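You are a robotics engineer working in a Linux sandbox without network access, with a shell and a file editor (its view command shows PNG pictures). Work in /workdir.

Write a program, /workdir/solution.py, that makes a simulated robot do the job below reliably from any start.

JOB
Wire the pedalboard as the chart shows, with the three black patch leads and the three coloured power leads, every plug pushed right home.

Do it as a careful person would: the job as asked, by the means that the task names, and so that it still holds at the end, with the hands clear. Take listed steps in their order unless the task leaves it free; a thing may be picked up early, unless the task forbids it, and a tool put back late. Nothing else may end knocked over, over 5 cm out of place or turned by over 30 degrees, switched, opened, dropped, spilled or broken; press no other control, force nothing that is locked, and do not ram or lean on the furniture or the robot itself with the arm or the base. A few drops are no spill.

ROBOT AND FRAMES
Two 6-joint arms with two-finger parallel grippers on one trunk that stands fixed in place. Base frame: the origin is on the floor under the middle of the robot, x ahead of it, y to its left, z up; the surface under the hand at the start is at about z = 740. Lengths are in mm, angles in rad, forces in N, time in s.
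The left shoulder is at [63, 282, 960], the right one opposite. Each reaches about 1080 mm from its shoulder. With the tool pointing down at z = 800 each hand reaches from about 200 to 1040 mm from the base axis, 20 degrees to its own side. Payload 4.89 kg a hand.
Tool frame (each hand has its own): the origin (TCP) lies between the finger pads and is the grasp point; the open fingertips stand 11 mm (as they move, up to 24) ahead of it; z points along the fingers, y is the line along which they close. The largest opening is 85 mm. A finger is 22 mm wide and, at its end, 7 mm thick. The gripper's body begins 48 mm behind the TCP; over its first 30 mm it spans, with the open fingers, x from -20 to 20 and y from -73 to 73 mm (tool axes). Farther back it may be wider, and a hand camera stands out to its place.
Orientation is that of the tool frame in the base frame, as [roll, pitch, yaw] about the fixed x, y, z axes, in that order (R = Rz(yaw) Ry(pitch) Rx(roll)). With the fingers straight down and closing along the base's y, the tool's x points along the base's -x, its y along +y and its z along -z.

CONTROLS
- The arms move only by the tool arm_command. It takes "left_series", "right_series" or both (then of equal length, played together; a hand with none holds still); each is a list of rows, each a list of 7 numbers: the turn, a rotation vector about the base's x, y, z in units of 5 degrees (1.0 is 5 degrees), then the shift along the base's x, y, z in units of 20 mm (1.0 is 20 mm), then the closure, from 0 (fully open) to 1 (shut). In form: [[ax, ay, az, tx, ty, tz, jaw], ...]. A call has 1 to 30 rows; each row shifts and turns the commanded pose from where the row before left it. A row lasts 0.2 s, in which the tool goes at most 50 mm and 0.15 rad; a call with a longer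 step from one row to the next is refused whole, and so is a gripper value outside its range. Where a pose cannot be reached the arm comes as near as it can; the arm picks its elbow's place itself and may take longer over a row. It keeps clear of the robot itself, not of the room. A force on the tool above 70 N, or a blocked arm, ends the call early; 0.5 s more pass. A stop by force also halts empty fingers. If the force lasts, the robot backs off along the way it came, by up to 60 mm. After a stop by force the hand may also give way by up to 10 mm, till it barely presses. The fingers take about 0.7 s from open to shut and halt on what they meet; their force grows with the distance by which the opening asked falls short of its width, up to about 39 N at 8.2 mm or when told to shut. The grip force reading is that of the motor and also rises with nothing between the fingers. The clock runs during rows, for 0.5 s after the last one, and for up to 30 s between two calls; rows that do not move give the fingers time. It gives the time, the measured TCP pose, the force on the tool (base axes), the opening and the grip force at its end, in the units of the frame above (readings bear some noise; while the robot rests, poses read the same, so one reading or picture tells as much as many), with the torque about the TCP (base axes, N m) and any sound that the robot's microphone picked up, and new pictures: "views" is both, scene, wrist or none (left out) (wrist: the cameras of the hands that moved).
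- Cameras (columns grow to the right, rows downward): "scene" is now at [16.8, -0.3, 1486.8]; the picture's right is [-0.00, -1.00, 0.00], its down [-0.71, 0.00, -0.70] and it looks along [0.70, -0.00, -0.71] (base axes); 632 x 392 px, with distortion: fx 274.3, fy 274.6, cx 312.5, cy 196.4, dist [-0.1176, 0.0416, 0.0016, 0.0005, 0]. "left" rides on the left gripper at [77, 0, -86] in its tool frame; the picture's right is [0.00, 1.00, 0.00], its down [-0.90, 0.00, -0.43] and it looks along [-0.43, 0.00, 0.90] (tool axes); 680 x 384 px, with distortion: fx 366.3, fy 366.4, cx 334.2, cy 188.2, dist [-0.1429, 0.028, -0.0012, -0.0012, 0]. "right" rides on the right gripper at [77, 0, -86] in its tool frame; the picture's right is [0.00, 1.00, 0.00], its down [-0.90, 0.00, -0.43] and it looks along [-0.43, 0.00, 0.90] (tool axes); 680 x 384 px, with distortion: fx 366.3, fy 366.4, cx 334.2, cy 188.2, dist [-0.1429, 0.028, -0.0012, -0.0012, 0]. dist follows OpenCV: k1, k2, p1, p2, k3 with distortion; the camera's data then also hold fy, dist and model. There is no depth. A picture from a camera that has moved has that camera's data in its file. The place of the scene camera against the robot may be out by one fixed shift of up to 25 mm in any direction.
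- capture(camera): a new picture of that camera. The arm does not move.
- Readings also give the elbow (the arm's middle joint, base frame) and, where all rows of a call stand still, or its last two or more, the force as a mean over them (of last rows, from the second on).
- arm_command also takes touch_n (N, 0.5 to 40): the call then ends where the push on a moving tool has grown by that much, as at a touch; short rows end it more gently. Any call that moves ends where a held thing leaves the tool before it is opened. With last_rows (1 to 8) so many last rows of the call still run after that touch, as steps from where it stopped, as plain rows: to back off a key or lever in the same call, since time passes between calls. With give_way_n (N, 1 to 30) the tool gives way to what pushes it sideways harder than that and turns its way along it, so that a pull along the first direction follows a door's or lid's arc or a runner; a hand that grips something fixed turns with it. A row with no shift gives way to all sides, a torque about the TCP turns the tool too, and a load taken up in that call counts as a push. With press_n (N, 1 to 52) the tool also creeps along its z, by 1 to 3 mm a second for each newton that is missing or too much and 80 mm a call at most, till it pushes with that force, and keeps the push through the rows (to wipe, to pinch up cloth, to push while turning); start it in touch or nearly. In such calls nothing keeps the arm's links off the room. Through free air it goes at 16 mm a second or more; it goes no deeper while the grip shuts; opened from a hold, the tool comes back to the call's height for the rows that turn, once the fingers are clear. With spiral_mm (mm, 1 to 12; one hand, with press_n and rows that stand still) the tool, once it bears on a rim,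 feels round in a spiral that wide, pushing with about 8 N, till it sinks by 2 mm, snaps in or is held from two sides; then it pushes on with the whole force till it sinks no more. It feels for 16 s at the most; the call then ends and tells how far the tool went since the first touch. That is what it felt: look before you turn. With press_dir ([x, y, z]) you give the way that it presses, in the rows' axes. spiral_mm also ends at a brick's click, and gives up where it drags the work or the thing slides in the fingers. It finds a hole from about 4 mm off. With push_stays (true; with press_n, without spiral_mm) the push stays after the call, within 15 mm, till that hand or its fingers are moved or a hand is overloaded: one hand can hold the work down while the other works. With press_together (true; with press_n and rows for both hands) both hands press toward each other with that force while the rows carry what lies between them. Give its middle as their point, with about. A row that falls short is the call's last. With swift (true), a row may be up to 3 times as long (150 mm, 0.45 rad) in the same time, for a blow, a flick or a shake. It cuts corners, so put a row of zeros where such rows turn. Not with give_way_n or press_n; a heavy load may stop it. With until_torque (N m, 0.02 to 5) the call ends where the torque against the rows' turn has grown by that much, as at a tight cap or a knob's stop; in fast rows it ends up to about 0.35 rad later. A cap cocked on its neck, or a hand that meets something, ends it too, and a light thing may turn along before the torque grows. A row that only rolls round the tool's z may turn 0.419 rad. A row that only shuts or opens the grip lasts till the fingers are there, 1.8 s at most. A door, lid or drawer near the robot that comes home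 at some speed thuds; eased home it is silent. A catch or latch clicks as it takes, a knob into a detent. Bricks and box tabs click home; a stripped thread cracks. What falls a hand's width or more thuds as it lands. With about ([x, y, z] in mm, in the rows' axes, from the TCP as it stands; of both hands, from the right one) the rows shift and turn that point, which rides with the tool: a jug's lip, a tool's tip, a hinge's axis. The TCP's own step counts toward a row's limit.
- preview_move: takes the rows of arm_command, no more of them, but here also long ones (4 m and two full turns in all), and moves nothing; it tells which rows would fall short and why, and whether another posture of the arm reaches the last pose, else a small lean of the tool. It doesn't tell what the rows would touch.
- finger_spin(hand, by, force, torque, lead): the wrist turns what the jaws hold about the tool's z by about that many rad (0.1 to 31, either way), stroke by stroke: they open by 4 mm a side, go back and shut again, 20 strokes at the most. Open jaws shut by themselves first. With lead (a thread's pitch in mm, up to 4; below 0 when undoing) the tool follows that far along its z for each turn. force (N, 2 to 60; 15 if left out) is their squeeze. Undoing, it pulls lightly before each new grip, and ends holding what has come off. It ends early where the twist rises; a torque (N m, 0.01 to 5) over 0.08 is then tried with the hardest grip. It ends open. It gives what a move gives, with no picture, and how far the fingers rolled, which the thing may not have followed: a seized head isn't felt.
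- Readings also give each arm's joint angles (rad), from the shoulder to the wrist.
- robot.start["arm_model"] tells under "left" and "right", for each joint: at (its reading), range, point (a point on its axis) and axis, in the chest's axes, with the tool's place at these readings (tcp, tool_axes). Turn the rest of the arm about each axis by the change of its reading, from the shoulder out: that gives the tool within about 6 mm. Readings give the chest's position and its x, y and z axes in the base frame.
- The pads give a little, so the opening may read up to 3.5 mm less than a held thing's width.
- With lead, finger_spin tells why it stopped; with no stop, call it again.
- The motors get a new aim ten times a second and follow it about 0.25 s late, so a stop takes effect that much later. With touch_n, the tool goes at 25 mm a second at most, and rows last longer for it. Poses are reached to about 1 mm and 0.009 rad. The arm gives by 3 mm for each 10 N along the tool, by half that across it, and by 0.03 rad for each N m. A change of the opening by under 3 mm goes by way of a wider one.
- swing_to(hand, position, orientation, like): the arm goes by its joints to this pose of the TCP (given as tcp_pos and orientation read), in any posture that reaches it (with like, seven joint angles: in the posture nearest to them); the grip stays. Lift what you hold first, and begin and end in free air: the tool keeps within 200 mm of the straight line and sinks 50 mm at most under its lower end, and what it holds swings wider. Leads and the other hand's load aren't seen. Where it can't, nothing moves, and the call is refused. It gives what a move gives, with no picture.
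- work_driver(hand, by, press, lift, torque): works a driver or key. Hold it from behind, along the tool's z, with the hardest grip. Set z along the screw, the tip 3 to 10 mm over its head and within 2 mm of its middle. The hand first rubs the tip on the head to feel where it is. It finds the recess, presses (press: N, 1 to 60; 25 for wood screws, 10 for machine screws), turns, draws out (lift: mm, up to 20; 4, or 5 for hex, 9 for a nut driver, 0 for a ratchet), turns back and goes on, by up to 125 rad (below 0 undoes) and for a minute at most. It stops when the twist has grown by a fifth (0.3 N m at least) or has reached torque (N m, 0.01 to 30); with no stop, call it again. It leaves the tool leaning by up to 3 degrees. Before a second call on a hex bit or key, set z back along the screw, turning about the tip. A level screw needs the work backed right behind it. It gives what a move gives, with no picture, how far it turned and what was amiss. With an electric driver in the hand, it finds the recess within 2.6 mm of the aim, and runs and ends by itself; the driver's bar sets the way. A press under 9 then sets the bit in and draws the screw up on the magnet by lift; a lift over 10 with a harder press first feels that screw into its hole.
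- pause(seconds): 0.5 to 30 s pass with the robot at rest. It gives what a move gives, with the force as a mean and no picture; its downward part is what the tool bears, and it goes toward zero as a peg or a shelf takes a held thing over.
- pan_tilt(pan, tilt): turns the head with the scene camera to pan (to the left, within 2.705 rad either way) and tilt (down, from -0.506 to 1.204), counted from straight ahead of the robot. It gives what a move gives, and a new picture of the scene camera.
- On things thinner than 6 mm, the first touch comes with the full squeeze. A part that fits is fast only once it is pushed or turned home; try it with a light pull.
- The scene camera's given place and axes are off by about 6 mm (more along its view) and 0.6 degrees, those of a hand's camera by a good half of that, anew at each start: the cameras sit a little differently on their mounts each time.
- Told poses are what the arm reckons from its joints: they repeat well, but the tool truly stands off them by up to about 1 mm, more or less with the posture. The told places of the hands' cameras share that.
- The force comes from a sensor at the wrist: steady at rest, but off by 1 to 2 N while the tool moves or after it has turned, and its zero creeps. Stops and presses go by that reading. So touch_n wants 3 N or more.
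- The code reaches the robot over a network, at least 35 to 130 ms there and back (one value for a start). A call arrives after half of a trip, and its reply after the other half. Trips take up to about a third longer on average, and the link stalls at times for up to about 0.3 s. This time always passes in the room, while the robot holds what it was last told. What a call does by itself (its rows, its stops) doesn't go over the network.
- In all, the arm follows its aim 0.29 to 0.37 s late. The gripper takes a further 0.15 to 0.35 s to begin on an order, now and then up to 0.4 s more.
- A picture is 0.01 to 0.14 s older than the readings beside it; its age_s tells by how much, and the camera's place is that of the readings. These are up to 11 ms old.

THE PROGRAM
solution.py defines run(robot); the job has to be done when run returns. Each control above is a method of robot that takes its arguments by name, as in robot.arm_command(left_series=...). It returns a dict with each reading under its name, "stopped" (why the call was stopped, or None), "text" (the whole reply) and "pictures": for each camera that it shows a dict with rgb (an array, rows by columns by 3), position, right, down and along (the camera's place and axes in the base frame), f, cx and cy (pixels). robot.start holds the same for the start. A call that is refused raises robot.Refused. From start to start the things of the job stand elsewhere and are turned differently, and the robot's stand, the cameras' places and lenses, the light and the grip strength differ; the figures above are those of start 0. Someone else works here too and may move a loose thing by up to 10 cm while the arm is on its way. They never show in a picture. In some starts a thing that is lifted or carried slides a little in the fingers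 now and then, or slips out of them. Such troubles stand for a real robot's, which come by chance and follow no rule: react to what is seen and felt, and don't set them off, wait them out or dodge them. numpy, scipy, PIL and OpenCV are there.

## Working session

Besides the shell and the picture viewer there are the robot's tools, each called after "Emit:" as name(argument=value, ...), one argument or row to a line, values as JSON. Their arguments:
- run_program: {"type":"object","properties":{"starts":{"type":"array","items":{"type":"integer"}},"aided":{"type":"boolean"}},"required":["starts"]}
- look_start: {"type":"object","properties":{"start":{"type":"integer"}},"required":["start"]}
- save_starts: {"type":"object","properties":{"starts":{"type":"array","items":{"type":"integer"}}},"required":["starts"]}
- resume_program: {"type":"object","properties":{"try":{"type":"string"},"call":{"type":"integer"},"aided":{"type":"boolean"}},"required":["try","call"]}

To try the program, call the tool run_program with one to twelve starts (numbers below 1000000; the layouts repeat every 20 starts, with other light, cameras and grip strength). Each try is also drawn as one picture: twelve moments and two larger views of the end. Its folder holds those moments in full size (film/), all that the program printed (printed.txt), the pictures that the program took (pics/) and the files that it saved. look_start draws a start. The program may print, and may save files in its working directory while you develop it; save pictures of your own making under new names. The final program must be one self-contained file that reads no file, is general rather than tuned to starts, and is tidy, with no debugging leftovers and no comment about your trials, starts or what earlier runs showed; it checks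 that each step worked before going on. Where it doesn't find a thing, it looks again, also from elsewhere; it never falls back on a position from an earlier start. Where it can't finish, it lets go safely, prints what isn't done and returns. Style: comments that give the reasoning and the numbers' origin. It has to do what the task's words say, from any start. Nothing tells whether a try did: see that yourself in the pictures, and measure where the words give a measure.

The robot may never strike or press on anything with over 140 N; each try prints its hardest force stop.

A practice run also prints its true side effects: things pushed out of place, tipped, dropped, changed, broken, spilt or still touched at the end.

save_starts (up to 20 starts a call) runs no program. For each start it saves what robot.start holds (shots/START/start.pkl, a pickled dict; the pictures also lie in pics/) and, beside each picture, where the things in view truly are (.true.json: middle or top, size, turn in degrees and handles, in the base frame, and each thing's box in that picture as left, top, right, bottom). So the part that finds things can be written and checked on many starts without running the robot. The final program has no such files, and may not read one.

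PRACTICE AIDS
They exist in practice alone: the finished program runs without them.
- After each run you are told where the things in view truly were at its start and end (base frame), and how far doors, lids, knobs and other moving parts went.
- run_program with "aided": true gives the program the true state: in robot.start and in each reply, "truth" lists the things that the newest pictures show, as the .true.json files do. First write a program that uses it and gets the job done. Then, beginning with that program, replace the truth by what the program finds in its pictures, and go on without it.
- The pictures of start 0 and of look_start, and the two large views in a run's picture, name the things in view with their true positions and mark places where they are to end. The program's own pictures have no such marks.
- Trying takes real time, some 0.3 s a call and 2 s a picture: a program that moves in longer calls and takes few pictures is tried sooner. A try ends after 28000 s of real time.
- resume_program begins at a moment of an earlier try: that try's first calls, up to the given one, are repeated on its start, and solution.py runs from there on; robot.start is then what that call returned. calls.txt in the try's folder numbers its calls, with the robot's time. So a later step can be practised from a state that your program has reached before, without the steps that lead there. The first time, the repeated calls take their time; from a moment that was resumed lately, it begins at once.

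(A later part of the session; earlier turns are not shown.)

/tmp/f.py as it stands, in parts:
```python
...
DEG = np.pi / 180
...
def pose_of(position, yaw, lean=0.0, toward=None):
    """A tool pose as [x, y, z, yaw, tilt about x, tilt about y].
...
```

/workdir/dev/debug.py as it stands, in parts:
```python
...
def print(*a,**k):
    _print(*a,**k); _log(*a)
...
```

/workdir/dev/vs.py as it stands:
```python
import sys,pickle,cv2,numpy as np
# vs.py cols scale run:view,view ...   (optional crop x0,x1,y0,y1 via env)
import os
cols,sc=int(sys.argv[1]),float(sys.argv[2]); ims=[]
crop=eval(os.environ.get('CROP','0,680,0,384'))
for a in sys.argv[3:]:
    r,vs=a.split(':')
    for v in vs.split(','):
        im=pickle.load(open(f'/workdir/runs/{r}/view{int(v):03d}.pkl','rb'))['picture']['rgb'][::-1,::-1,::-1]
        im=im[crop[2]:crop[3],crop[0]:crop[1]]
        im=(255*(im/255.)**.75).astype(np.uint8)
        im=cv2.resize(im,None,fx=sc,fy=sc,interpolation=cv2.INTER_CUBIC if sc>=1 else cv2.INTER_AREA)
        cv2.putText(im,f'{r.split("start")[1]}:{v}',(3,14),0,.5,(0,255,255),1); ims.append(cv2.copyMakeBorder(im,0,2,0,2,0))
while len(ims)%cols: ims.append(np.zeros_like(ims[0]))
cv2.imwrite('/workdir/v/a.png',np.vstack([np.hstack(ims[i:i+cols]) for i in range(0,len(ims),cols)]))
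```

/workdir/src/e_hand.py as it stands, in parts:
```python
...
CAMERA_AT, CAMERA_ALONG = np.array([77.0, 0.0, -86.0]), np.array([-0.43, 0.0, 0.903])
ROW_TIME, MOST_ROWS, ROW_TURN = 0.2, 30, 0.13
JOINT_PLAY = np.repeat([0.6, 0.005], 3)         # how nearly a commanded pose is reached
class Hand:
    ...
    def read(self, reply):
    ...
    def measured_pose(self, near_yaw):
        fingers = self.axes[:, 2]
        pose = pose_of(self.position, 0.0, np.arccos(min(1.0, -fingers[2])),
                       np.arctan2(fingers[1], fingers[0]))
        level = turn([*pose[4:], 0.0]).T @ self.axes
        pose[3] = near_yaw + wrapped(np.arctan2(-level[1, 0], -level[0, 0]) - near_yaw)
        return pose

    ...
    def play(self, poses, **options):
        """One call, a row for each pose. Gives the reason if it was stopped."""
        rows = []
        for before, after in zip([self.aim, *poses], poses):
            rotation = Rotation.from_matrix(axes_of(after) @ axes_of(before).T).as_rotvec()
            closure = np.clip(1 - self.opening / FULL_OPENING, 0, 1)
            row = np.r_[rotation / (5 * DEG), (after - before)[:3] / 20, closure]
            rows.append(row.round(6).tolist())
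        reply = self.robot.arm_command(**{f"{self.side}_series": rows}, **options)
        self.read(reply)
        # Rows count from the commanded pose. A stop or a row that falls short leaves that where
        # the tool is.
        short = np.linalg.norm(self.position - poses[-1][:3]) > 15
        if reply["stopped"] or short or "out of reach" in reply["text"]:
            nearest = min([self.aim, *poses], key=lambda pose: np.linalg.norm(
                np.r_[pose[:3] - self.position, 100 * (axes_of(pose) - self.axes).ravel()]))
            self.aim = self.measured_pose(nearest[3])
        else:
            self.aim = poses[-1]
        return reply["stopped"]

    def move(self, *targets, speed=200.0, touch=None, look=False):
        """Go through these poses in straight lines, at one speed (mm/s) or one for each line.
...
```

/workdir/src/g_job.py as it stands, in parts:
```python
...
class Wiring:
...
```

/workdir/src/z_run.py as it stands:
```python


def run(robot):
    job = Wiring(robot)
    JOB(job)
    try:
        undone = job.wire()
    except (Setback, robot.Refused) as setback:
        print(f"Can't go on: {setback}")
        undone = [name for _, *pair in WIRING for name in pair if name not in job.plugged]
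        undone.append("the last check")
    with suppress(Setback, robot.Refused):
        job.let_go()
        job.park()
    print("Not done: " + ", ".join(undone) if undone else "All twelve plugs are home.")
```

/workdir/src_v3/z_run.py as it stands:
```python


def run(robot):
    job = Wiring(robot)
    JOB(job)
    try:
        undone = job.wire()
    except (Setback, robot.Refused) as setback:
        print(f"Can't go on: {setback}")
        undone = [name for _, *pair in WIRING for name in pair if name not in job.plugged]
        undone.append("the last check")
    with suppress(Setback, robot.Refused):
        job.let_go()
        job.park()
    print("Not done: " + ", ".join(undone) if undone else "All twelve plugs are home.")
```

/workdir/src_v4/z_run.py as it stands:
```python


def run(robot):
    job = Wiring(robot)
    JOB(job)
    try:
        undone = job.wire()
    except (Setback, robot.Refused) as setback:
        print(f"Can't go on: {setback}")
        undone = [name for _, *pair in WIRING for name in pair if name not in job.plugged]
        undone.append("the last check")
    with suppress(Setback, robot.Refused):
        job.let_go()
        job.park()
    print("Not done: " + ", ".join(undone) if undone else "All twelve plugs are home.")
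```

```bash
cd /workdir && for r in 86 88 96; do echo == $r; grep -n -B12 -A3 'push.*True' runs/020_start$r/log.txt | cut -c1-330; done | head -120
```

```text
== 86
424-   # edge 0.73
425-   # hold [16.2 19.1] 0.9 0.78
426-> 191 t=577.8 r=1014 arm r n=30 {'touch_n': 7.0} p=[576.4, -49.2, 824.0] F=[0.8, -0.7, 0.1] w=10.1 g=45.2  
427-> 192 t=582.9 r=1031 arm r n=22 {'touch_n': 7.0} p=[665.3, -62.1, 801.2] F=[0.4, -0.6, 0.9] w=10.1 g=45.1  
428-> 193 t=584.0 r=1036 arm r n=2  p=[665.3, -62.0, 801.3] F=[0.9, -0.4, 0.8] w=10.1 g=44.9  
429-   # view 70
430-   # true []
431-   # edge 1.15
432-   # hold [16.3 18.9] 0.7 0.24
433-   # hole None
434-> 194 t=585.0 r=1039 arm r n=1  p=[666.4, -63.0, 801.1] F=[0.9, -0.6, 0.4] w=10.1 g=44.8  
435-> 195 t=586.4 r=1043 arm r n=5 {'touch_n': 14.0} p=[671.7, -65.1, 801.7] F=[0.1, -2.4, 2.0] w=10.1 g=45.3 stopped in row 4 (right hand): the force on the tool changed by as much as was asked; the  
436:   # push -5.0 8.8 0.7 True 
437-> 196 t=587.7 r=1048 arm r n=3  p=[662.7, -62.0, 801.4] F=[0.0, 0.2, -0.7] w=10.1 g=44.2  
438-   # view 71
439-POWER ECHO: the plug doesn't go in
--
1012-> 488 t=1451.4 r=2672 arm l n=30 {'touch_n': 7.0} p=[638.0, -126.7, 823.9] F=[-0.4, -1.6, -0.4] w=10.1 g=45.0  
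1013-> 489 t=1453.7 r=2681 arm l n=8 {'touch_n': 7.0} p=[658.6, -127.9, 801.2] F=[0.6, 0.2, -0.2] w=10.1 g=45.0  
1014-> 490 t=1454.9 r=2684 arm l n=2  p=[658.6, -127.9, 801.3] F=[0.5, -0.2, -0.1] w=10.1 g=44.8  
1015-   # view 180
1016-   # true []
1017-   # edge 1.8
1018-   # hold [17.9 18.6] 0.9 0.35
1019-   # hole [ 0.6 -1.3]
1020-> 491 t=1455.9 r=2688 arm l n=1  p=[657.8, -125.2, 801.0] F=[0.5, 0.1, -0.2] w=10.1 g=44.9  
1021-> 492 t=1458.0 r=2697 arm l n=6 {'touch_n': 14.0} p=[668.3, -126.0, 800.9] F=[-8.3, 1.6, 2.5] w=10.1 g=44.6  
1022-   # push -5.0 8.4 8.9 False 
1023-> 493 t=1459.2 r=2701 arm l n=3 {'touch_n': 5.142559518588968} p=[670.1, -125.5, 801.6] F=[2.8, -1.3, 1.9] w=10.1 g=44.9 stopped in row 3 (left hand): the force on the tool changed by as much as was asked; the c 
1024:   # push 1.0 6.6 -2.4 True 
1025-> 494 t=1460.5 r=2707 arm l n=3  p=[658.2, -125.6, 800.2] F=[0.6, -0.3, -0.2] w=10.1 g=44.7  
1026-   # view 181
1027-   # true []
--
1136-> 544 t=1602.7 r=2949 arm r n=30 {'touch_n': 7.0} p=[504.9, -83.3, 823.7] F=[0.1, -0.3, 0.0] w=9.4 g=44.9  
1137-> 545 t=1609.4 r=2963 arm r n=30 {'touch_n': 7.0} p=[524.2, 51.1, 823.7] F=[-0.5, 0.6, -0.5] w=9.4 g=44.8  
1138-> 546 t=1616.2 r=2983 arm r n=30 {'touch_n': 7.0} p=[662.2, 45.6, 812.8] F=[0.4, -0.1, 0.0] w=9.4 g=45.0  
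1139-> 547 t=1617.5 r=2987 arm r n=3 {'touch_n': 7.0} p=[664.9, 45.6, 798.8] F=[-0.1, 0.0, 0.1] w=9.4 g=44.4  
1140-> 548 t=1618.6 r=2990 arm r n=2  p=[664.8, 45.6, 798.7] F=[-0.1, 0.0, 0.1] w=9.4 g=45.2  
1141-   # view 203
1142-   # true []
1143-   # edge 1.01
1144-   # hold [14.3 16.4] -11.4 0.29
1145-   # hole [-0.6  1. ]
1146-> 549 t=1619.5 r=2992 arm r n=1  p=[664.8, 45.6, 798.7] F=[-0.1, 0.4, 0.0] w=9.4 g=44.8  
1147-> 550 t=1621.5 r=2997 arm r n=6 {'touch_n': 14.0} p=[676.2, 44.0, 798.7] F=[0.4, -2.9, 1.1] w=9.4 g=45.0 stopped in row 6 (right hand): the force on the tool changed by as much as was asked; the  
1148:   # push -5.0 7.8 -0.6 True 
1149-> 551 t=1622.8 r=3003 arm r n=3  p=[666.0, 45.9, 798.4] F=[0.8, -0.4, -0.3] w=9.4 g=45.2  
1150-   # view 204
1151-   # true []
== 88
1020-> 489 t=1550.7 r=2936 arm r n=30 {'touch_n': 7.0} p=[550.4, -176.0, 824.2] F=[-1.8, -0.1, 0.4] w=9.6 g=30.8  
1021-> 490 t=1552.5 r=2944 arm r n=6 {'touch_n': 7.0} p=[559.0, -177.4, 801.1] F=[0.2, 0.1, 0.5] w=9.6 g=30.4  
1022-> 491 t=1553.7 r=2949 arm r n=2  p=[559.0, -177.4, 801.1] F=[0.1, -0.2, 0.1] w=9.6 g=30.9  
1023-   # view 172
1024-   # true []
1025-   # edge 1.61
1026-   # hold [17.1 19. ] 0.7 0.4
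1027-   # hole [-0.   0.1]
1028-> 492 t=1554.5 r=2952 arm r n=1  p=[558.9, -176.5, 801.1] F=[0.3, -0.4, -0.3] w=9.6 g=30.7  
1029-> 493 t=1556.6 r=2961 arm r n=7 {'touch_n': 14.0} p=[571.0, -177.6, 801.2] F=[-7.7, 2.2, 2.3] w=9.6 g=30.9  
1030-   # push -5.0 8.1 8.3 False 
1031-> 494 t=1557.8 r=2965 arm r n=3 {'touch_n': 5.6972006111166795} p=[573.7, -177.4, 801.8] F=[2.3, 2.0, -0.4] w=10.0 g=31.3 stopped in row 3 (right hand): the force on the tool changed by as much as was asked; the  
1032:   # push 1.0 5.4 -1.6 True 
1033-> 495 t=1559.1 r=2971 arm r n=3  p=[561.4, -176.6, 801.6] F=[0.5, -0.1, -0.3] w=9.6 g=30.6  
1034-   # view 173
1035-   # true []
== 96
580-> 268 t=798.9 r=1379 arm r n=30 {'touch_n': 7.0} p=[582.5, 37.6, 824.0] F=[-0.8, 0.6, -0.5] w=9.9 g=41.6  
581-> 269 t=802.2 r=1390 arm r n=13 {'touch_n': 7.0} p=[621.9, 39.7, 801.3] F=[0.2, 0.2, 0.4] w=9.9 g=41.8  
582-> 270 t=803.3 r=1393 arm r n=2  p=[621.9, 39.7, 801.2] F=[0.2, -0.2, 0.5] w=9.9 g=42.3  
583-   # view 97
584-   # true []
585-   # edge 1.63
586-   # hold [15.7 19. ] 1.4 0.23
587-   # hole [-0.3  0.3]
588-> 271 t=804.3 r=1395 arm r n=1  p=[622.9, 39.5, 801.1] F=[0.1, -0.3, 0.1] w=9.9 g=42.3  
589-> 272 t=806.0 r=1400 arm r n=5 {'touch_n': 14.0} p=[629.7, 39.5, 801.1] F=[-10.9, -1.0, 3.4] w=9.9 g=41.9  
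590-   # push -5.0 8.3 11.0 False 
591-> 273 t=807.2 r=1403 arm r n=3 {'touch_n': 4.0} p=[631.2, 39.7, 802.0] F=[2.6, 0.4, 1.4] w=9.9 g=41.2 stopped in row 3 (right hand): the force on the tool changed by as much as was asked; the  
592:   # push 1.0 6.8 -2.5 True 
593-> 274 t=808.5 r=1408 arm r n=3  p=[620.3, 38.4, 801.6] F=[0.1, -0.2, -0.5] w=9.9 g=41.7  
594-   # view 98
595-   # true []
```

```bash
cd /workdir && diff -u src_v4/g_job.py src/g_job.py; diff -u src_v4/e_hand.py src/e_hand.py; CROP=240,440,100,300 python dev/vs.py 5 1.7 020_start86:70,71,180,181,203 020_start88:172,173 020_start96:97,98 020_start81:71
```

```text
--- src_v4/g_job.py	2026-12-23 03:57:42.508685016 +0000
+++ src/g_job.py	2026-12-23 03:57:59.631401170 +0000
@@ -8,7 +8,7 @@
 NEAREST = 320.0         # in the base's x: any nearer, the arm meets the robot's body
 STANDOFF = 7.0          # from pin to socket: the hole then shows just beyond the pin's tip
 TUG = 7.0               # well over what dragging a lead takes, well under what moves the board
-ATTEMPTS = 10           # at one socket, the fetching and freeing of its lead included
+ATTEMPTS = 12           # for a first plug, its fetching and freeing included; half for a second
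 # A parked hand is above the other arm's wrist, and no nearer to the room than it starts.
 PARKED = {"left": pose_of([450, 330, 1200], 0.0), "right": pose_of([450, -400, 1200], 0.0)}
 HIGH_Y = {"left": (-200, 320), "right": (-400, 130)}    # a raised hand keeps off the parked one
@@ -196,11 +196,9 @@
         x, y, _ = self.board.local(point)
         return x > 15 and abs(y) < BOARD_HALF_WIDTH - 10
 
-    def alongside(self, plugs, depth):
-        """Those of these plugs that are a power lead's and lie beside the board, beyond that x."""
-        places = [self.board.local(plug.frame.origin) for plug in plugs]
-        return [plug for plug, (x, y, _) in zip(plugs, places)
-                if plug.kind is not PATCH and x > depth and abs(y) > 200]
+    def beside(self, point):
+        x, y, _ = self.board.local(point)
+        return x > -60 and abs(y) > 200
 
     # ------------------------------------------------------------ picking up
 
@@ -251,16 +249,27 @@
         failed = sum(np.linalg.norm(site.frame.origin - point) < 12 for point in self.tried)
         return self.table.footing(site)[0] + 130 * failed
 
-    def choose(self, hand, plugs):
-        """Of these plugs the one that is best to grip, or None if the hand has room at none."""
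+    def winding(self, plug, side):
+        """How far the plug's cable must swing to trail to that side, with the plug at the board.
+
+        Over half a turn leaves a loop in it, which can drag the lead's other plug along.
+        """
+        steps = np.diff(self.line_of(plug), axis=0)
+        yaws = np.unwrap(np.arctan2(steps[:, 1], steps[:, 0]))
+        bend = yaws[len(yaws) // 2:].mean() - yaws[0]
+        return abs(wrapped(plug.frame.yaw - self.board.yaw) + bend + side * np.pi / 2)
+
+    def choose(self, hand, plugs, side):
+        """The plug that is best to grip and to lead away from that side; None if none has room."""
         options = []
         for plug in plugs:
             pose, crowding = self.plug_pose(hand, plug), self.crowding(plug.by_body())
-            DBG('option', self.board.local(plug.frame.origin)[:2], round(wrapped(plug.frame.yaw - self.board.yaw) / DEG), round(plug.score, 2), round(crowding), None if pose is None else round(np.linalg.norm(pose[4:]) / DEG))
+            DBG('option', self.board.local(plug.frame.origin)[:2], round(wrapped(plug.frame.yaw - self.board.yaw) / DEG), round(plug.score, 2), round(crowding), None if pose is None else round(np.linalg.norm(pose[4:]) / DEG), 'wind', round(self.winding(plug, side) / DEG))
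             if pose is not None and crowding < 130:
                 way = np.linalg.norm(self.board.local(plug.frame.origin) - [LANE, 0, 0])
                 doubt = max(0, 0.9 - plug.score)
-                options.append((way + 6 * crowding + 15 * tilt_of(pose) + 3000 * doubt, plug))
+                cost = way + 6 * crowding + 15 * tilt_of(pose) + 120 * self.winding(plug, side)
+                options.append((cost + 3000 * doubt, plug))
         return min(options, key=lambda option: option[0])[1] if options else None
 
     def close_look(self, pose):
@@ -316,10 +325,13 @@
     def clear_spot(self, near, anchor=None, beyond=0.0):
         """A bare place before the board, near that point and within an anchored lead's reach."""
         board, table = self.board, self.table
-        spots = box(np.arange(-240, -90, 10), np.arange(-360, 341, 10), [0])
+        spots = box(np.arange(-240, -90, 10), np.arange(-400, 341, 10), [0])
         cost = (np.linalg.norm((spots - board.local(near))[:, :2], axis=1)
                 + 4 * np.maximum(0, 55 - table.at(depth_in(table.taken < 0.5), board.world(spots)))
                 + 6 * np.maximum(0, spots[:, 0] + 140))
+        # After a short pull, a lead only springs back to how it lay.
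+        pull = np.linalg.norm((spots - board.local(self.hand.position))[:, :2], axis=1)
+        cost += 2 * np.maximum(0, 120 - pull)
         if anchor:
             kind = self.plugged[anchor]
             span = np.linalg.norm(spots - [-kind.body - SLEEVE, SOCKET_Y[anchor], 0], axis=1)
@@ -331,22 +343,27 @@
         """Carry what is held to a clear spot, or till it meets resistance, and lay it down."""
         hand, way = self.hand, self.way_out(anchor)
         spot = self.clear_spot(way[-1][:3] if near is None else near, anchor, beyond)
-        hand.move(way[0], speed=60)
-        if hand.move(*way[1:], self.above(*spot, yaw=yaw), speed=25, touch=TUG):
+        if hand.move(*way, self.above(*spot, yaw=yaw), speed=25, touch=TUG):
             self.located = False        # a tug may have moved the board
         height = hand.aim[2] - FINGERTIP - self.table_z
-        hand.move(*(shifted(hand.aim, (rest - height) * UP) for rest in (15, 1.5)),
+        hand.move(*(shifted(hand.aim, min(0, rest - height) * UP) for rest in (15, 1.5)),
                   speed=[25, 10], touch=4)
         if self.board.local(hand.position)[0] < -70:
             hand.grip(hand.width + 25)  # so wide that a sleeve can't stay wedged between the pads
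         self.let_go()
 
+    def lead_to(self, anchor, y):
+        """Lay the held plug down in the lane, pin first, so that its cable doesn't lie under it."""
+        outward = np.sign(y) or -self.hand.outward
+        self.set_down(anchor, self.board.world([LANE - 20, y, 0]),
+                      yaw=self.board.yaw + outward * 70 * DEG)
+
     def let_go(self):
         if self.hand.opening == 0:
             self.hand.grip(max(self.hand.width + 5, 15))
         self.hand.move(self.raised(CLEAR), speed=100)
 
-    def draw_out(self, kind, anchor, plugs, lines):
+    def draw_out(self, kind, socket, anchor, plugs, lines):
         """Draw a plug that can't be gripped onto bare table, by its pin or its cable's line."""
         hand = self.hand
 
@@ -375,7 +392,8 @@
         left, right = near.footing(site)[1]
         hand.opening = left + right
         self.pinch(pose_at(site.frame.moved(0, (left - right) / 2)))
-        self.set_down(anchor, beyond=site.beyond, yaw=hand.aim[3])
+        handy = self.board.world([LANE, SOCKET_Y[socket] + 60 * kind.side, 0])
+        self.set_down(anchor, handy if anchor else None, site.beyond, hand.aim[3])
 
     # ------------------------------------------------------------ plugging in
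 
@@ -446,8 +464,7 @@
             way.append(self.above(LANE, SOCKET_Y[socket]))
         way += [shifted(self.facing(socket, hold, off + back), (CARRY - SOCKET_HEIGHT + 6) * UP)
                 for back in (30, 5)]
-        hand.move(*way[:-1], speed=120)
-        if hand.move(way[-1], self.facing(socket, hold, off), speed=25, touch=TUG):
+        if hand.move(*way, self.facing(socket, hold, off), speed=25, touch=TUG):
             self.located = False
             raise Setback("something holds the plug back from its socket")
         view = hand.look(hand.aim)
@@ -475,28 +492,28 @@
         if not plugs:           # it is hidden, but its cable leads to it
             line = self.table.trace(self.outlet(anchor), self.board.yaw + np.pi, kind.colour,
                                     kind.cable)
-            self.draw_out(kind, anchor, [], [line[::-1]])
+            self.draw_out(kind, socket, anchor, [], [line[::-1]])
             return
         # From beside the board, a long lead's trailing plug would be dragged against it or under
-        # the loops. So such a plug is the one to take, and of two far back, one is first laid out.
-        far = self.alongside(plugs, 70)
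-        plugs = far or self.alongside(plugs, -100) or plugs
+        # the loops. So such a plug is the one to take, and of two, one is first laid out in front.
+        far = [plug for plug in plugs if kind is not PATCH and self.beside(plug.frame.origin)]
+        plugs, lay_out = far or plugs, len(far) > 1
         over_socket = self.above(-kind.grip, SOCKET_Y[socket], CLEAR)
         for hand in sorted([self.hand, self.idle()], key=lambda h: not h.reaches(over_socket)):
-            plug = self.choose(hand, plugs)
+            plug = self.choose(hand, plugs, -kind.side if lay_out else kind.side)
             if plug is not None:
                 self.use(hand)
                 hold = self.pick(plug)
-                if len(far) > 1:
-                    self.set_down(anchor)
+                if lay_out:
+                    self.lead_to(anchor, 400 * np.sign(self.board.local(hand.position)[1]))
                 elif not hand.reaches(over_socket):
-                    self.set_down(anchor, self.board.world([LANE, 0, 0]))   # for the other hand
+                    self.lead_to(anchor, 0)                     # for the other hand
                 elif hold is None:
                     self.set_down(anchor)
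                 else:
                     self.plug_in(kind, socket, anchor, hold)
                 return
-        self.draw_out(kind, anchor, plugs, [self.line_of(plug) for plug in plugs])
+        self.draw_out(kind, socket, anchor, plugs, [self.line_of(plug) for plug in plugs])
 
     def connect(self, kind, socket, other):
         """Fill a socket, with the lead that is in the other one, or else with a loose lead."""
@@ -509,7 +526,7 @@
             near = np.clip(SOCKET_Y[anchor] + kind.side * kind.cable / 2, -200, 200)
             places = [near, SOCKET_Y[anchor], 330 * kind.side]
         last, self.tried = [], []
-        for attempt in range(ATTEMPTS):
+        for attempt in range(ATTEMPTS // 2 if anchor else ATTEMPTS):
             try:
                 self.attempt(kind, socket, anchor, self.seek(kind, anchor, last + places, attempt))
             except (Setback, self.robot.Refused) as setback:
--- src_v4/e_hand.py	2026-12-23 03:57:42.507687430 +0000
+++ src/e_hand.py	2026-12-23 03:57:59.632399242 +0000
@@ -90,11 +90,14 @@
 
         With touch (N) it ends where the push has grown by that much, and tells whether it did.
         """
+        # A turn of the wrist shifts the force reading by up to 3.5 N a rad, so a call that feels
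+        # for a touch turns by 1 rad at most.
+        row_turn = 1.0 / MOST_ROWS if touch else ROW_TURN
         poses = [self.aim]
         for target, pace in zip(targets, np.broadcast_to(speed, len(targets))):
             step = target - poses[-1]
             count = max(np.linalg.norm(step[:3]) / (pace * ROW_TIME),
-                        np.linalg.norm(step[3:]) / ROW_TURN, 1)
+                        np.linalg.norm(step[3:]) / row_turn, 1)
             poses.extend(np.linspace(poses[-1], target, int(np.ceil(count)) + 1)[1:])
         poses = poses[1:] + poses[-1:] * look       # the arm lags: a still row before a picture
         options = {"touch_n": float(touch)} if touch else {}
```

View /workdir/v/a.png

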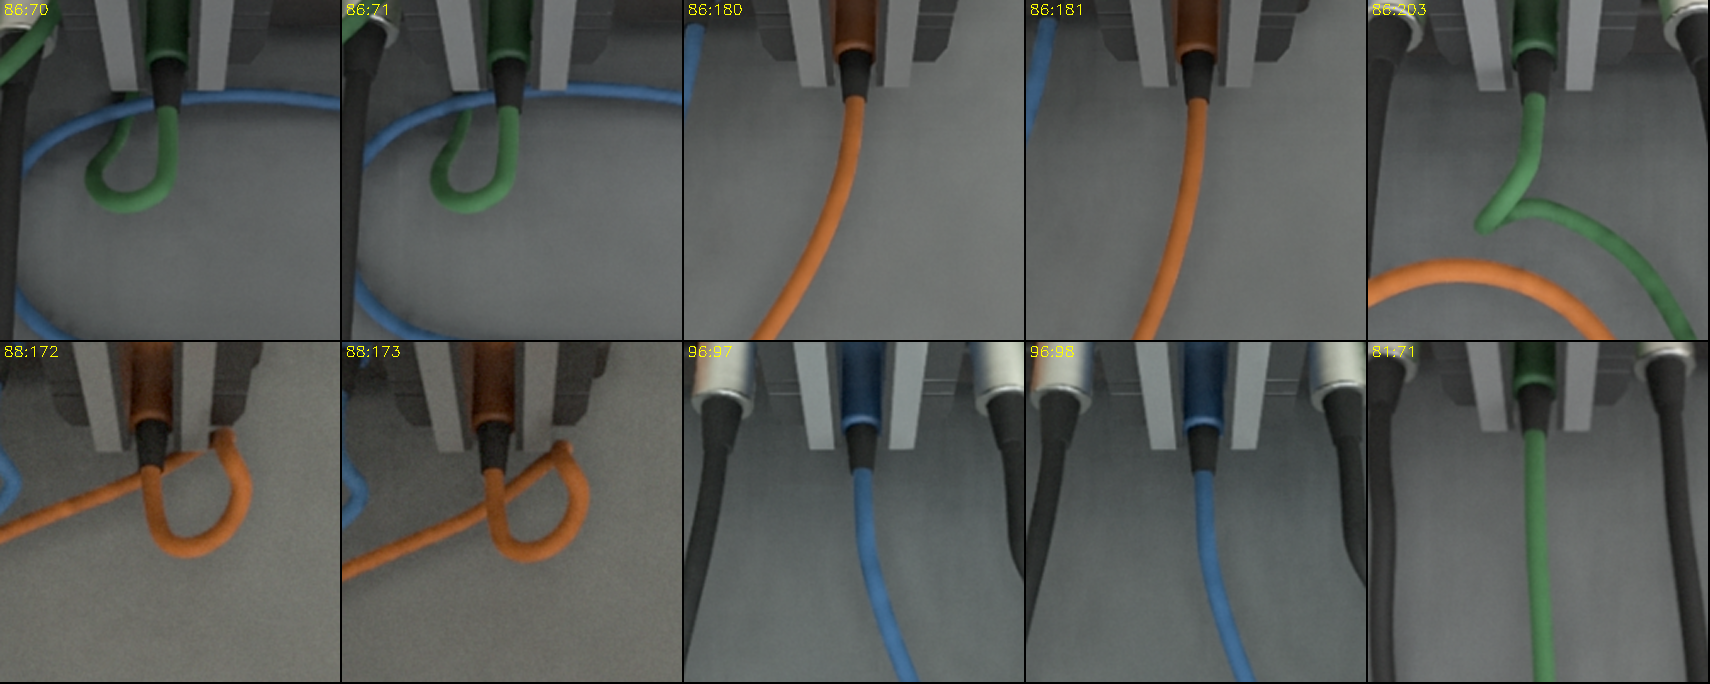

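```bash
cd /workdir && CROP=270,410,0,150 python dev/vs.py 5 2.4 020_start86:70,71,180,181,203 020_start88:172,173 020_start96:97,98 020_start81:71; grep -h 'hole' runs/019_*/log.txt | sort | uniq -c | sort -rn | head -3;  grep -h 'hole' runs/020_*/log.txt | sort | uniq -c | sort -rn | head -3
```

```text
      4    # hole [0.2 0.1]
      4    # hole [-0.3 -0.2]
      4    # hole [-0.3  0.1]
     16    # hole None
      5    # hole [-0.1 -0.1]
      4    # hole [ 0.2 -0.1]
```

View /workdir/v/a.png

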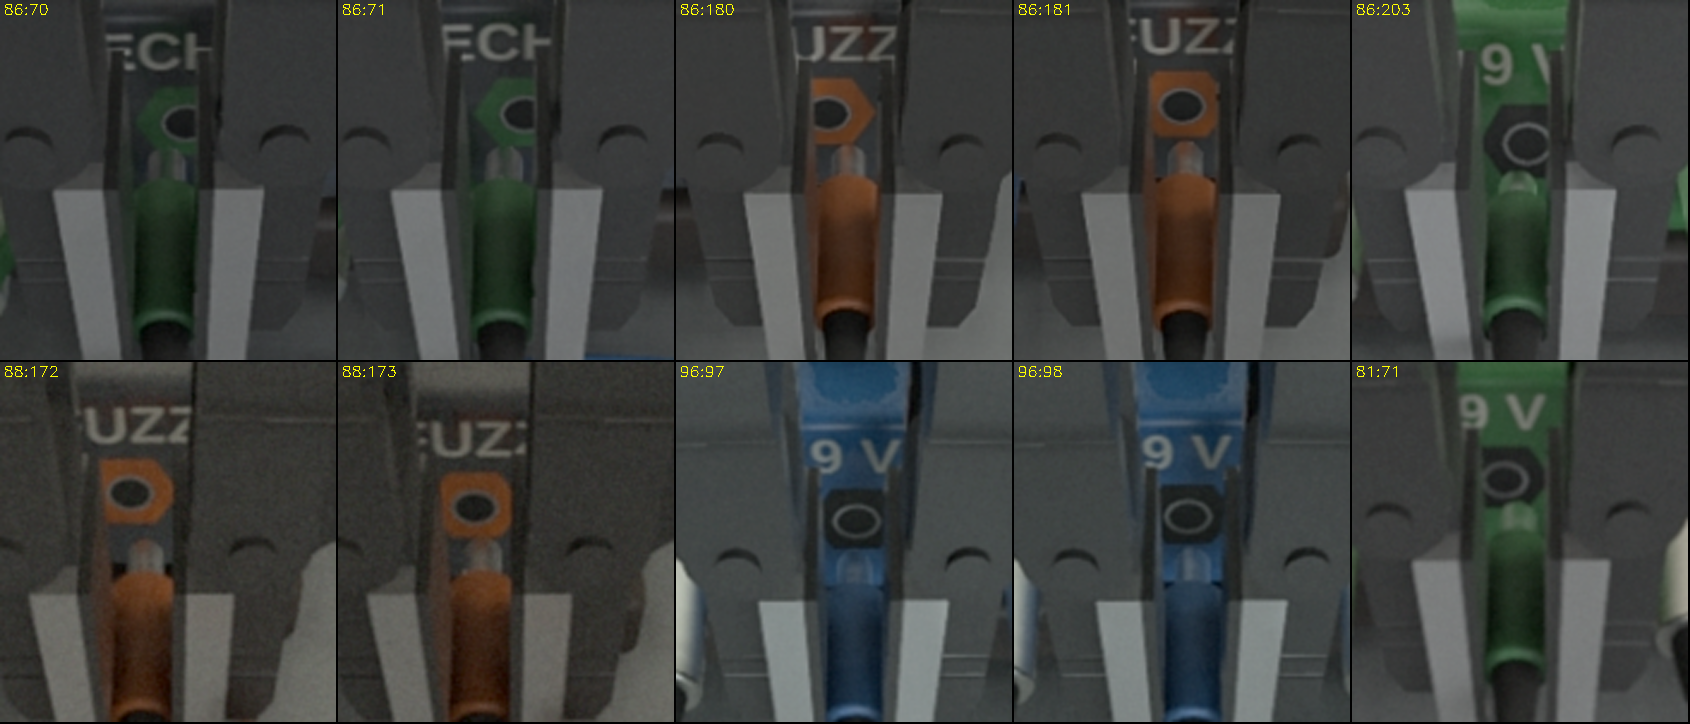

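```bash
cd /workdir && sed -n 186,197p runs/020_start86/calls.txt | cut -c1-400; cat dev/mk.sh; sed -n 1,80p dev/dbg*.py 2>/dev/null | head -90; sed -n 405,437p runs/020_start86/log.txt | cut -c1-200
```

```text
186 559.3 s arm_command
187 564.1 s arm_command
188 566.0 s arm_command
189 569.7 s arm_command
190 571.0 s arm_command
191 577.8 s arm_command
192 582.9 s arm_command
193 584.0 s arm_command
194 585.0 s arm_command
195 586.4 s arm_command
196 587.7 s arm_command
197 594.5 s arm_command
#!/bin/bash
# mk.sh [main file]: debug build
cd /workdir; cat src/[a-y]_*.py ${1:-src/z_run.py} dev/debug.py > solution.py; python3 -m py_compile solution.py; date
> 184 t=555.0 r=970 arm r n=4  p=[685.8, 43.2, 856.8] F=[0.6, 0.2, -0.9] w=15.0 g=0.2  
   # view 65
   # gap -0.20000000000017337
   # true []
   # ===== POWER ECHO
> 185 t=557.4 r=973 arm r n=8  p=[505.7, -82.6, 1000.2] F=[0.4, 0.0, 0.1] w=85.0 g=0.0  
   # view 66
> 186 t=559.3 r=976 arm r n=6  p=[676.9, -90.5, 1000.1] F=[-0.5, 0.4, 0.1] w=85.0 g=0.0  
   # view 67
   # option [-199.9 -132.2] -53 1.08 0 0 wind 161
> 187 t=564.1 r=983 arm r n=10  p=[495.3, -41.5, 856.0] F=[-2.5, 1.2, -0.4] w=16.4 g=0.1  
   # view 68
   # pick [497.3 -44.2 744.9] [-0.4  0.2] -56 1.13
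   # true []
> 188 t=566.0 r=985 arm r n=4  p=[488.2, -31.5, 786.2] F=[-2.4, 1.1, -0.9] w=16.4 g=0.0  
> 189 t=569.7 r=989 arm r n=15 {'touch_n': 4.0} p=[488.2, -31.4, 764.0] F=[-0.1, 0.5, 0.9] w=16.4 g=0.1 stopped in row 15 (right hand): the force on the tool changed by as much as was asked; the 
> 190 t=571.0 r=992 arm r n=1  p=[488.2, -31.4, 764.1] F=[0.0, 0.6, 0.8] w=10.1 g=44.6  
   # pinch 0.20000000000004547 10.1 [-0.3  0.   0.2]
   # view 69
   # edge 0.73
   # hold [16.2 19.1] 0.9 0.78
> 191 t=577.8 r=1014 arm r n=30 {'touch_n': 7.0} p=[576.4, -49.2, 824.0] F=[0.8, -0.7, 0.1] w=10.1 g=45.2  
> 192 t=582.9 r=1031 arm r n=22 {'touch_n': 7.0} p=[665.3, -62.1, 801.2] F=[0.4, -0.6, 0.9] w=10.1 g=45.1  
> 193 t=584.0 r=1036 arm r n=2  p=[665.3, -62.0, 801.3] F=[0.9, -0.4, 0.8] w=10.1 g=44.9  
   # view 70
   # true []
   # edge 1.15
   # hold [16.3 18.9] 0.7 0.24
   # hole None
> 194 t=585.0 r=1039 arm r n=1  p=[666.4, -63.0, 801.1] F=[0.9, -0.6, 0.4] w=10.1 g=44.8  
> 195 t=586.4 r=1043 arm r n=5 {'touch_n': 14.0} p=[671.7, -65.1, 801.7] F=[0.1, -2.4, 2.0] w=10.1 g=45.3 stopped in row 4 (right hand): the force on the tool changed by as much as was asked; the  
   # push -5.0 8.8 0.7 True 
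> 196 t=587.7 r=1048 arm r n=3  p=[662.7, -62.0, 801.4] F=[0.0, 0.2, -0.7] w=10.1 g=44.2  
```

```bash
cd /workdir && cat dev/debug.py | head -80; cat > dev/m_drift.py <<'E'


def run(robot):
    job = Wiring(robot)
    hand = job.right
    play = hand.play
    def logged(poses, **o):
        s = play(poses, **o)
        d = hand.measured_pose(poses[-1][3]) - poses[-1]
        print(len(poses), o, d[:3].round(1), (d[3:] / DEG).round(2), s)
        return s
    hand.play = logged
    hand.opening = 20.0
    A, B, C = pose_of([490, -330, 900], -2.0), pose_of([450, -30, 900], 0.0), pose_of([660, -60, 880], 0.0)
    hand.move(A); hand.move(A)
    print('plain'); hand.move(B, C, speed=120); hand.move(C)
    hand.move(A); hand.move(A)
    print('plain slow'); hand.move(B, C, speed=25); hand.move(C)
    hand.move(A); hand.move(A)
    print('touch'); hand.move(B, C, speed=25, touch=7); hand.move(C)
    print('back'); hand.move(A); hand.move(A)
    print('touch no turn'); hand.move(*(np.r_[p[:3], A[3:]] for p in (B, C)), speed=25, touch=7); hand.move(hand.aim)
    print('back'); hand.move(A); hand.move(A)
    print('touch 20'); hand.move(B, C, speed=20, touch=7); hand.move(C)
    print('back'); hand.move(A); hand.move(A)
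    print('touch 100'); hand.move(B, C, speed=100, touch=7); hand.move(C)
    print('back'); hand.move(A); hand.move(A)
E
dev/mk.sh dev/m_drift.py
```

```text
import pickle as _pickle, time as _time
_N=[0,0,None,None]
def JOB(j): _N[3]=j
np.set_printoptions(precision=1,suppress=True,linewidth=200,legacy='1.25')
_LOG=open('log.txt','w'); _print=print
def print(*a,**k):
    _print(*a,**k); _log(*a)
def _log(*a,**k): _print(*a,file=_LOG,flush=True)
def DBG(*a): _log('   #',*a)
def DBG2(*a): pass
def SAVE(hand):
    _N[0]+=1
    b=_N[3].board if _N[3] else None
    _pickle.dump(dict(picture=hand.picture,mount=hand.mount,side=hand.side,position=hand.position,axes=hand.axes,width=hand.width,
        board=None if b is None else (b.origin,b.yaw),truth=_N[2],call=_N[1]),open(f'view{_N[0]:03d}.pkl','wb'))
    _log(f'   # view {_N[0]}')
class _Spy:
    def __init__(s,r): s.r=r; s.start=r.start; s.Refused=r.Refused; s.t0=_time.time()
    def __getattr__(s,name):
        f=getattr(s.r,name)
        def call(**k):
            t=_time.time(); l=f(**k); _N[1]+=1
            if l.get('truth'): _N[2]=l['truth']
            h='left' if 'left_series' in k or k.get('camera')=='left' else 'right'
            opts={a:(np.round(b,2).tolist() if a=='press_dir' else b) for a,b in k.items() if 'series' not in a and a!='views'}
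            _log(f"> {_N[1]} t={l.get('t')} r={_time.time()-s.t0:.0f} {name[:3]} {h[0]} n={len(k.get(h+'_series',[]))} {opts or ''} p={l.get(h+'_tcp_pos')} F={l.get(h+'_wrist_force')} w={l.get(h+'_width')} g={l.get(h+'_grip_force')}",(l.get('stopped') or '')[:90],
               {a:b for a,b in l.items() if a not in _BASE and 'allow' not in a and 'stopped' not in a and 'mean force' not in a} or '',flush=True)
            return l
        return call
_BASE={'truth','stopped','text','t','pictures','chest position','chest axes','head pan, tilt'}|{h+'_'+k for h in('left','right') for k in ('tcp_pos','orientation','wrist_force','torque','width','grip_force','joint angles','elbow')}
def TRUE(name,near,r=40):
    DBG('true',[(t['centre'],t.get('yaw',-90)+90,t.get('tilt')) for t in _N[2] or [] if name in t['name'] and np.linalg.norm(np.array(t['centre'])-near)<r])
_run=run
def run(robot): _run(_Spy(robot))
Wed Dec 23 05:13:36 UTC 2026
```

Emit:
run_program(
  starts=[0],
  aided=true,
)

```text
start 0: the program ran to its end; ended at 170 s after 41 calls; force stops 0; side effects: none; picture: runs/021_start0/film.png
truly, at the start (base frame, mm): black patch lead middle [737.0, 255.0, 744.0]; patch plug middle [830.0, 273.0, 746.0], turned -90.0 degrees; patch plug middle [830.0, 239.0, 746.0], turned -89.0 degrees; black patch lead middle [735.0, 335.0, 744.0]; patch plug middle [829.0, 343.0, 746.0], turned -96.0 degrees; patch plug middle [826.0, 309.0, 746.0], turned -95.0 degrees; black patch lead middle [841.0, 367.0, 744.0]; patch plug middle [932.0, 383.0, 746.0], turned -86.0 degrees; patch plug middle [934.0, 350.0, 746.0], turned -85.0 degrees; green power lead middle [664.0, -316.0, 743.0]; green power plug middle [750.0, -292.0, 745.0], turned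 -85.0 degrees; green power plug middle [753.0, -325.0, 745.0], turned -85.0 degrees; blue power lead middle [851.0, -383.0, 742.0]; blue power plug middle [966.0, -352.0, 745.0], turned -83.0 degrees; blue power plug middle [970.0, -386.0, 745.0], turned -83.0 degrees; orange power lead middle [780.0, -434.0, 742.0]
truly, at the end (base frame, mm): black patch lead middle [737.0, 255.0, 744.0]; patch plug middle [830.0, 273.0, 746.0], turned -90.0 degrees; patch plug middle [830.0, 239.0, 746.0], turned -89.0 degrees; black patch lead middle [735.0, 335.0, 744.0]; patch plug middle [829.0, 343.0, 746.0], turned -96.0 degrees; patch plug middle [826.0, 309.0, 746.0], turned -95.0 degrees; black patch lead middle [841.0, 367.0, 744.0]; patch plug middle [932.0, 383.0, 746.0], turned -86.0 degrees; patch plug middle [934.0, 350.0, 746.0], turned -85.0 degrees; green power lead middle [664.0, -316.0, 743.0]; green power plug middle [753.0, -325.0, 745.0], turned -85.0 degrees; blue power lead middle [851.0, -383.0, 742.0]; orange power lead middle [780.0, -434.0, 742.0]; burnt valve middle [490.0, -710.0, 796.0], turned -65.0 degrees; valve stand middle [490.0, -710.0, 752.0], turned -90.0 degrees
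16 {} [ 0.3 -0.4 -0.3] [0.3 0.2 0.1] None
1 {} [ 0.4 -0.6 -0.5] [-0.2  0.1  0. ] None
plain
25 {} [-0.4  0.5 -0.3] [-0.1  0.2 -0. ] None
1 {} [ 0.1  0.6 -0.2] [-0.1  0.2 -0.1] None
16 {} [ 0.6  0.8 -1.2] [-0.1 -0.1  0.1] None
1 {} [ 0.6  0.8 -1.2] [ 0.  -0.2  0.2] None
plain slow
30 {} [-0.7 -0.2 -0.8] [ 0.2 -0.2  0.1] None
30 {} [-1.7 -1.  -0.4] [-0.1 -0.1  0. ] None
30 {} [-1.7 -0.9 -1.9] [ 0.2 -0.1 -0. ] None
14 {} [-1.5 -0.6 -2.8] [ 0.2 -0.1 -0. ] None
1 {} [-1.5 -0.6 -2.8] [ 0.2 -0.1 -0. ] None
16 {} [-0.9 -1.4 -3.5] [-0.   0.2 -0.3] None
1 {} [-0.8 -1.2 -3.4] [ 0.1  0.1 -0.3] None
touch
30 {'touch_n': 7.0} [-2.3 -1.5 -2.9] [ 0.2 -0.2 -0.1] None
30 {'touch_n': 7.0} [-3.6 -2.3 -2.8] [ 0.3  0.2 -0.2] None
30 {'touch_n': 7.0} [-3.1 -2.5 -4.3] [ 0.4  0.2 -0.1] None
14 {'touch_n': 7.0} [-2.6 -2.5 -4.3] [ 0.4  0.2 -0.1] None
1 {} [-2.8 -2.5 -4.4] [ 0.4  0.2 -0.2] None
back
16 {} [-2.6 -2.9 -6. ] [0.4 0.1 0.2] None
1 {} [-2.5 -2.7 -6.1] [ 0.4 -0.   0.2] None
touch no turn
30 {'touch_n': 7.0} [-3.5 -3.1 -5.2] [ 0.4 -0.   0.2] None
30 {'touch_n': 7.0} [-5.4 -4.1 -5.5] [ 0.4 -0.   0.2] None
30 {'touch_n': 7.0} [-4.5 -4.1 -6.4] [0.5 0.  0.3] None
14 {'touch_n': 7.0} [-5.  -3.7 -6.7] [ 0.4 -0.   0.2] None
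1 {} [-5.1 -3.7 -6.8] [ 0.5 -0.   0.2] None
back
8 {} [-4.3 -4.1 -7.3] [0.5 0.2 0.1] None
1 {} [-4.1 -4.1 -7.2] [ 0.5 -0.   0.2] None
touch 20
30 {'touch_n': 7.0} [-3.9 -5.4 -7. ] [ 0.2 -0.1  0. ] None
30 {'touch_n': 7.0} [-2.6 -7.5 -7. ] [ 0.4 -0.1 -0.1] None
30 {'touch_n': 7.0} [-2.1 -9.1 -7.1] [ 0.1 -0.2 -0.1] None
30 {'touch_n': 7.0} [-1.4 -9.8 -8.2] [ 0.1 -0.2 -0.1] None
10 {'touch_n': 7.0} [ -1.8 -10.5  -8.4] [ 0.1 -0.2 -0.1] None
1 {} [ -1.9 -10.3  -8.3] [ 0.1 -0.2 -0.1] None
back
16 {} [ -1.3 -11.   -9.9] [ 0.4  0.  -0.2] None
1 {} [ -1.3 -10.8  -9.9] [ 0.5 -0.1 -0.2] None
touch 100
30 {'touch_n': 7.0} [ -2.2 -10.8  -9.8] [ 0.5  0.2 -0.1] None
30 {'touch_n': 7.0} [ -2.7 -11.1  -9.4] [ 0.5  0.  -0.2] None
11 {'touch_n': 7.0} [ -3.2 -10.9  -9.3] [ 0.5  0.  -0.2] None
1 {} [ -3.2 -10.8  -9.2] [ 0.5  0.  -0.2] None
back
16 {} [ -2.1 -11.2  -9.8] [ 0.7  0.1 -0.3] None
1 {} [-0.8  0.6  0. ] [-0.2 -0.1  0.4] None
```

```bash
cd /workdir && cp -r src src_v5 && python - <<'E'
import re
p='src/e_hand.py'; s=open(p).read()
old='''        rows = []
        for before, after in zip([self.aim, *poses], poses):
'''
new='''        # The robot rounds each row's shift. Whole steps keep that from adding up over a long way.
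        poses, rows = np.array(poses), []
        poses[:, :3] = self.aim[:3] + ROW_STEP * np.round((poses - self.aim)[:, :3] / ROW_STEP)
        for before, after in zip([self.aim, *poses], poses):
'''
assert old in s; s=s.replace(old,new)
s=s.replace('ROW_TIME, MOST_ROWS, ROW_TURN = 0.2, 30, 0.13','ROW_TIME, MOST_ROWS, ROW_TURN, ROW_STEP = 0.2, 30, 0.13, 0.1')
open(p,'w').write(s)
E
dev/mk.sh dev/m_drift.py
```

```text
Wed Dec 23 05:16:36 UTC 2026
```

Emit:
run_program(
  starts=[0],
  aided=true,
)

```text
start 0: the program ran to its end; ended at 170 s after 41 calls; force stops 0; side effects: none; picture: runs/022_start0/film.png
truly, at the start (base frame, mm): black patch lead middle [737.0, 255.0, 744.0]; patch plug middle [830.0, 273.0, 746.0], turned -90.0 degrees; patch plug middle [830.0, 239.0, 746.0], turned -89.0 degrees; black patch lead middle [735.0, 335.0, 744.0]; patch plug middle [829.0, 343.0, 746.0], turned -96.0 degrees; patch plug middle [826.0, 309.0, 746.0], turned -95.0 degrees; black patch lead middle [841.0, 367.0, 744.0]; patch plug middle [932.0, 383.0, 746.0], turned -86.0 degrees; patch plug middle [934.0, 350.0, 746.0], turned -85.0 degrees; green power lead middle [664.0, -316.0, 743.0]; green power plug middle [750.0, -292.0, 745.0], turned -85.0 degrees; green power plug middle [753.0, -325.0, 745.0], turned -85.0 degrees; blue power lead middle [851.0, -383.0, 742.0]; blue power plug middle [966.0, -352.0, 745.0], turned -83.0 degrees; blue power plug middle [970.0, -386.0, 745.0], turned -83.0 degrees; orange power lead middle [780.0, -434.0, 742.0]
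truly, at the end (base frame, mm): black patch lead middle [737.0, 255.0, 744.0]; patch plug middle [830.0, 273.0, 746.0], turned -90.0 degrees; patch plug middle [830.0, 239.0, 746.0], turned -89.0 degrees; black patch lead middle [735.0, 335.0, 744.0]; patch plug middle [829.0, 343.0, 746.0], turned -96.0 degrees; patch plug middle [826.0, 309.0, 746.0], turned -95.0 degrees; black patch lead middle [841.0, 367.0, 744.0]; patch plug middle [932.0, 383.0, 746.0], turned -86.0 degrees; patch plug middle [934.0, 350.0, 746.0], turned -85.0 degrees; green power lead middle [664.0, -316.0, 743.0]; green power plug middle [753.0, -325.0, 745.0], turned -85.0 degrees; blue power lead middle [851.0, -383.0, 742.0]; orange power lead middle [780.0, -434.0, 742.0]; burnt valve middle [490.0, -710.0, 796.0], turned -65.0 degrees; valve stand middle [490.0, -710.0, 752.0], turned -90.0 degrees
16 {} [ 0.  -0.1  0.1] [0.1 0.2 0.1] None
1 {} [0.  0.1 0.2] [0.2 0.  0.1] None
plain
25 {} [-0.2  0.1  0.5] [-0.   0.1  0.2] None
1 {} [-0.4  0.   0.4] [-0.   0.1  0.1] None
16 {} [ 0.1 -0.2 -0.5] [-0.  -0.  -0.1] None
1 {} [ 0.2  0.2 -0.5] [ 0.1 -0.1 -0. ] None
plain slow
30 {} [-0.2  0.2 -0.1] [ 0.1  0.  -0.2] None
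30 {} [0.1 0.1 0.3] [-0.1 -0.1  0. ] None
30 {} [-0.  -0.5  0.2] [ 0.2 -0.1  0.1] None
14 {} [-0.2  0.   0.5] [ 0.2 -0.1  0.1] None
1 {} [-0.2  0.   0.4] [ 0.2 -0.1  0.1] None
16 {} [-0.4  0.4  0. ] [ 0.3  0.2 -0.2] None
1 {} [-0.3  0.6  0. ] [ 0.4  0.1 -0.1] None
touch
30 {'touch_n': 7.0} [-0.2  0.1 -0.1] [ 0.2 -0.1 -0.2] None
30 {'touch_n': 7.0} [0.1 0.3 0.1] [ 0.2  0.2 -0. ] None
30 {'touch_n': 7.0} [-0.1 -0.3  0.5] [0.3 0.3 0. ] None
14 {'touch_n': 7.0} [0.  0.2 0.3] [0.4 0.3 0.1] None
1 {} [-0.1  0.2  0.3] [0.3 0.3 0. ] None
back
16 {} [-0.4 -0.3 -0.2] [ 0.3 -0.1  0.1] None
1 {} [ 0.2 -0.3 -0.2] [ 0.2 -0.  -0. ] None
touch no turn
30 {'touch_n': 7.0} [-0.2  0.2  0. ] [ 0.2 -0.  -0.1] None
30 {'touch_n': 7.0} [0.  0.4 0.4] [ 0.2 -0.  -0.1] None
30 {'touch_n': 7.0} [ 0.2  0.  -0.3] [ 0.2 -0.  -0. ] None
14 {'touch_n': 7.0} [-0.5  0.1 -0.4] [ 0.2 -0.  -0. ] None
1 {} [-0.5  0.1 -0.5] [ 0.2 -0.  -0. ] None
back
8 {} [-0.9  0.4  0. ] [ 0.2  0.2 -0.2] None
1 {} [-0.5  0.6  0. ] [0.2 0.  0. ] None
touch 20
30 {'touch_n': 7.0} [-0.  -0.   0.2] [ 0.1  0.  -0.1] None
30 {'touch_n': 7.0} [ 0.4 -0.1  0.1] [ 0.3 -0.2 -0.2] None
30 {'touch_n': 7.0} [-0.   0.1 -0. ] [ 0.4  0.  -0.2] None
30 {'touch_n': 7.0} [ 0.2 -0.4 -0. ] [ 0.4  0.  -0.2] None
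10 {'touch_n': 7.0} [-0.4 -0.1 -0.1] [ 0.4  0.  -0.2] None
1 {} [-0.4  0.  -0.1] [ 0.4  0.  -0.2] None
back
16 {} [-0.7  0.4  0. ] [0.5 0.2 0.1] None
1 {} [-0.1  0.1 -0.3] [0.6 0.1 0.2] None
touch 100
30 {'touch_n': 7.0} [0.  0.1 0. ] [ 0.5 -0.2  0.1] None
30 {'touch_n': 7.0} [-0.3  0.   0.2] [ 0.4 -0.1 -0. ] None
11 {'touch_n': 7.0} [ 0.2  0.  -0.4] [ 0.4 -0.1 -0. ] None
1 {} [ 0.1  0.  -0.5] [ 0.4 -0.1 -0. ] None
back
16 {} [ 0.  -0.2  0.2] [ 0.4  0.1 -0.1] None
1 {} [0.1 0.1 0.2] [ 0.5  0.1 -0. ] None
```

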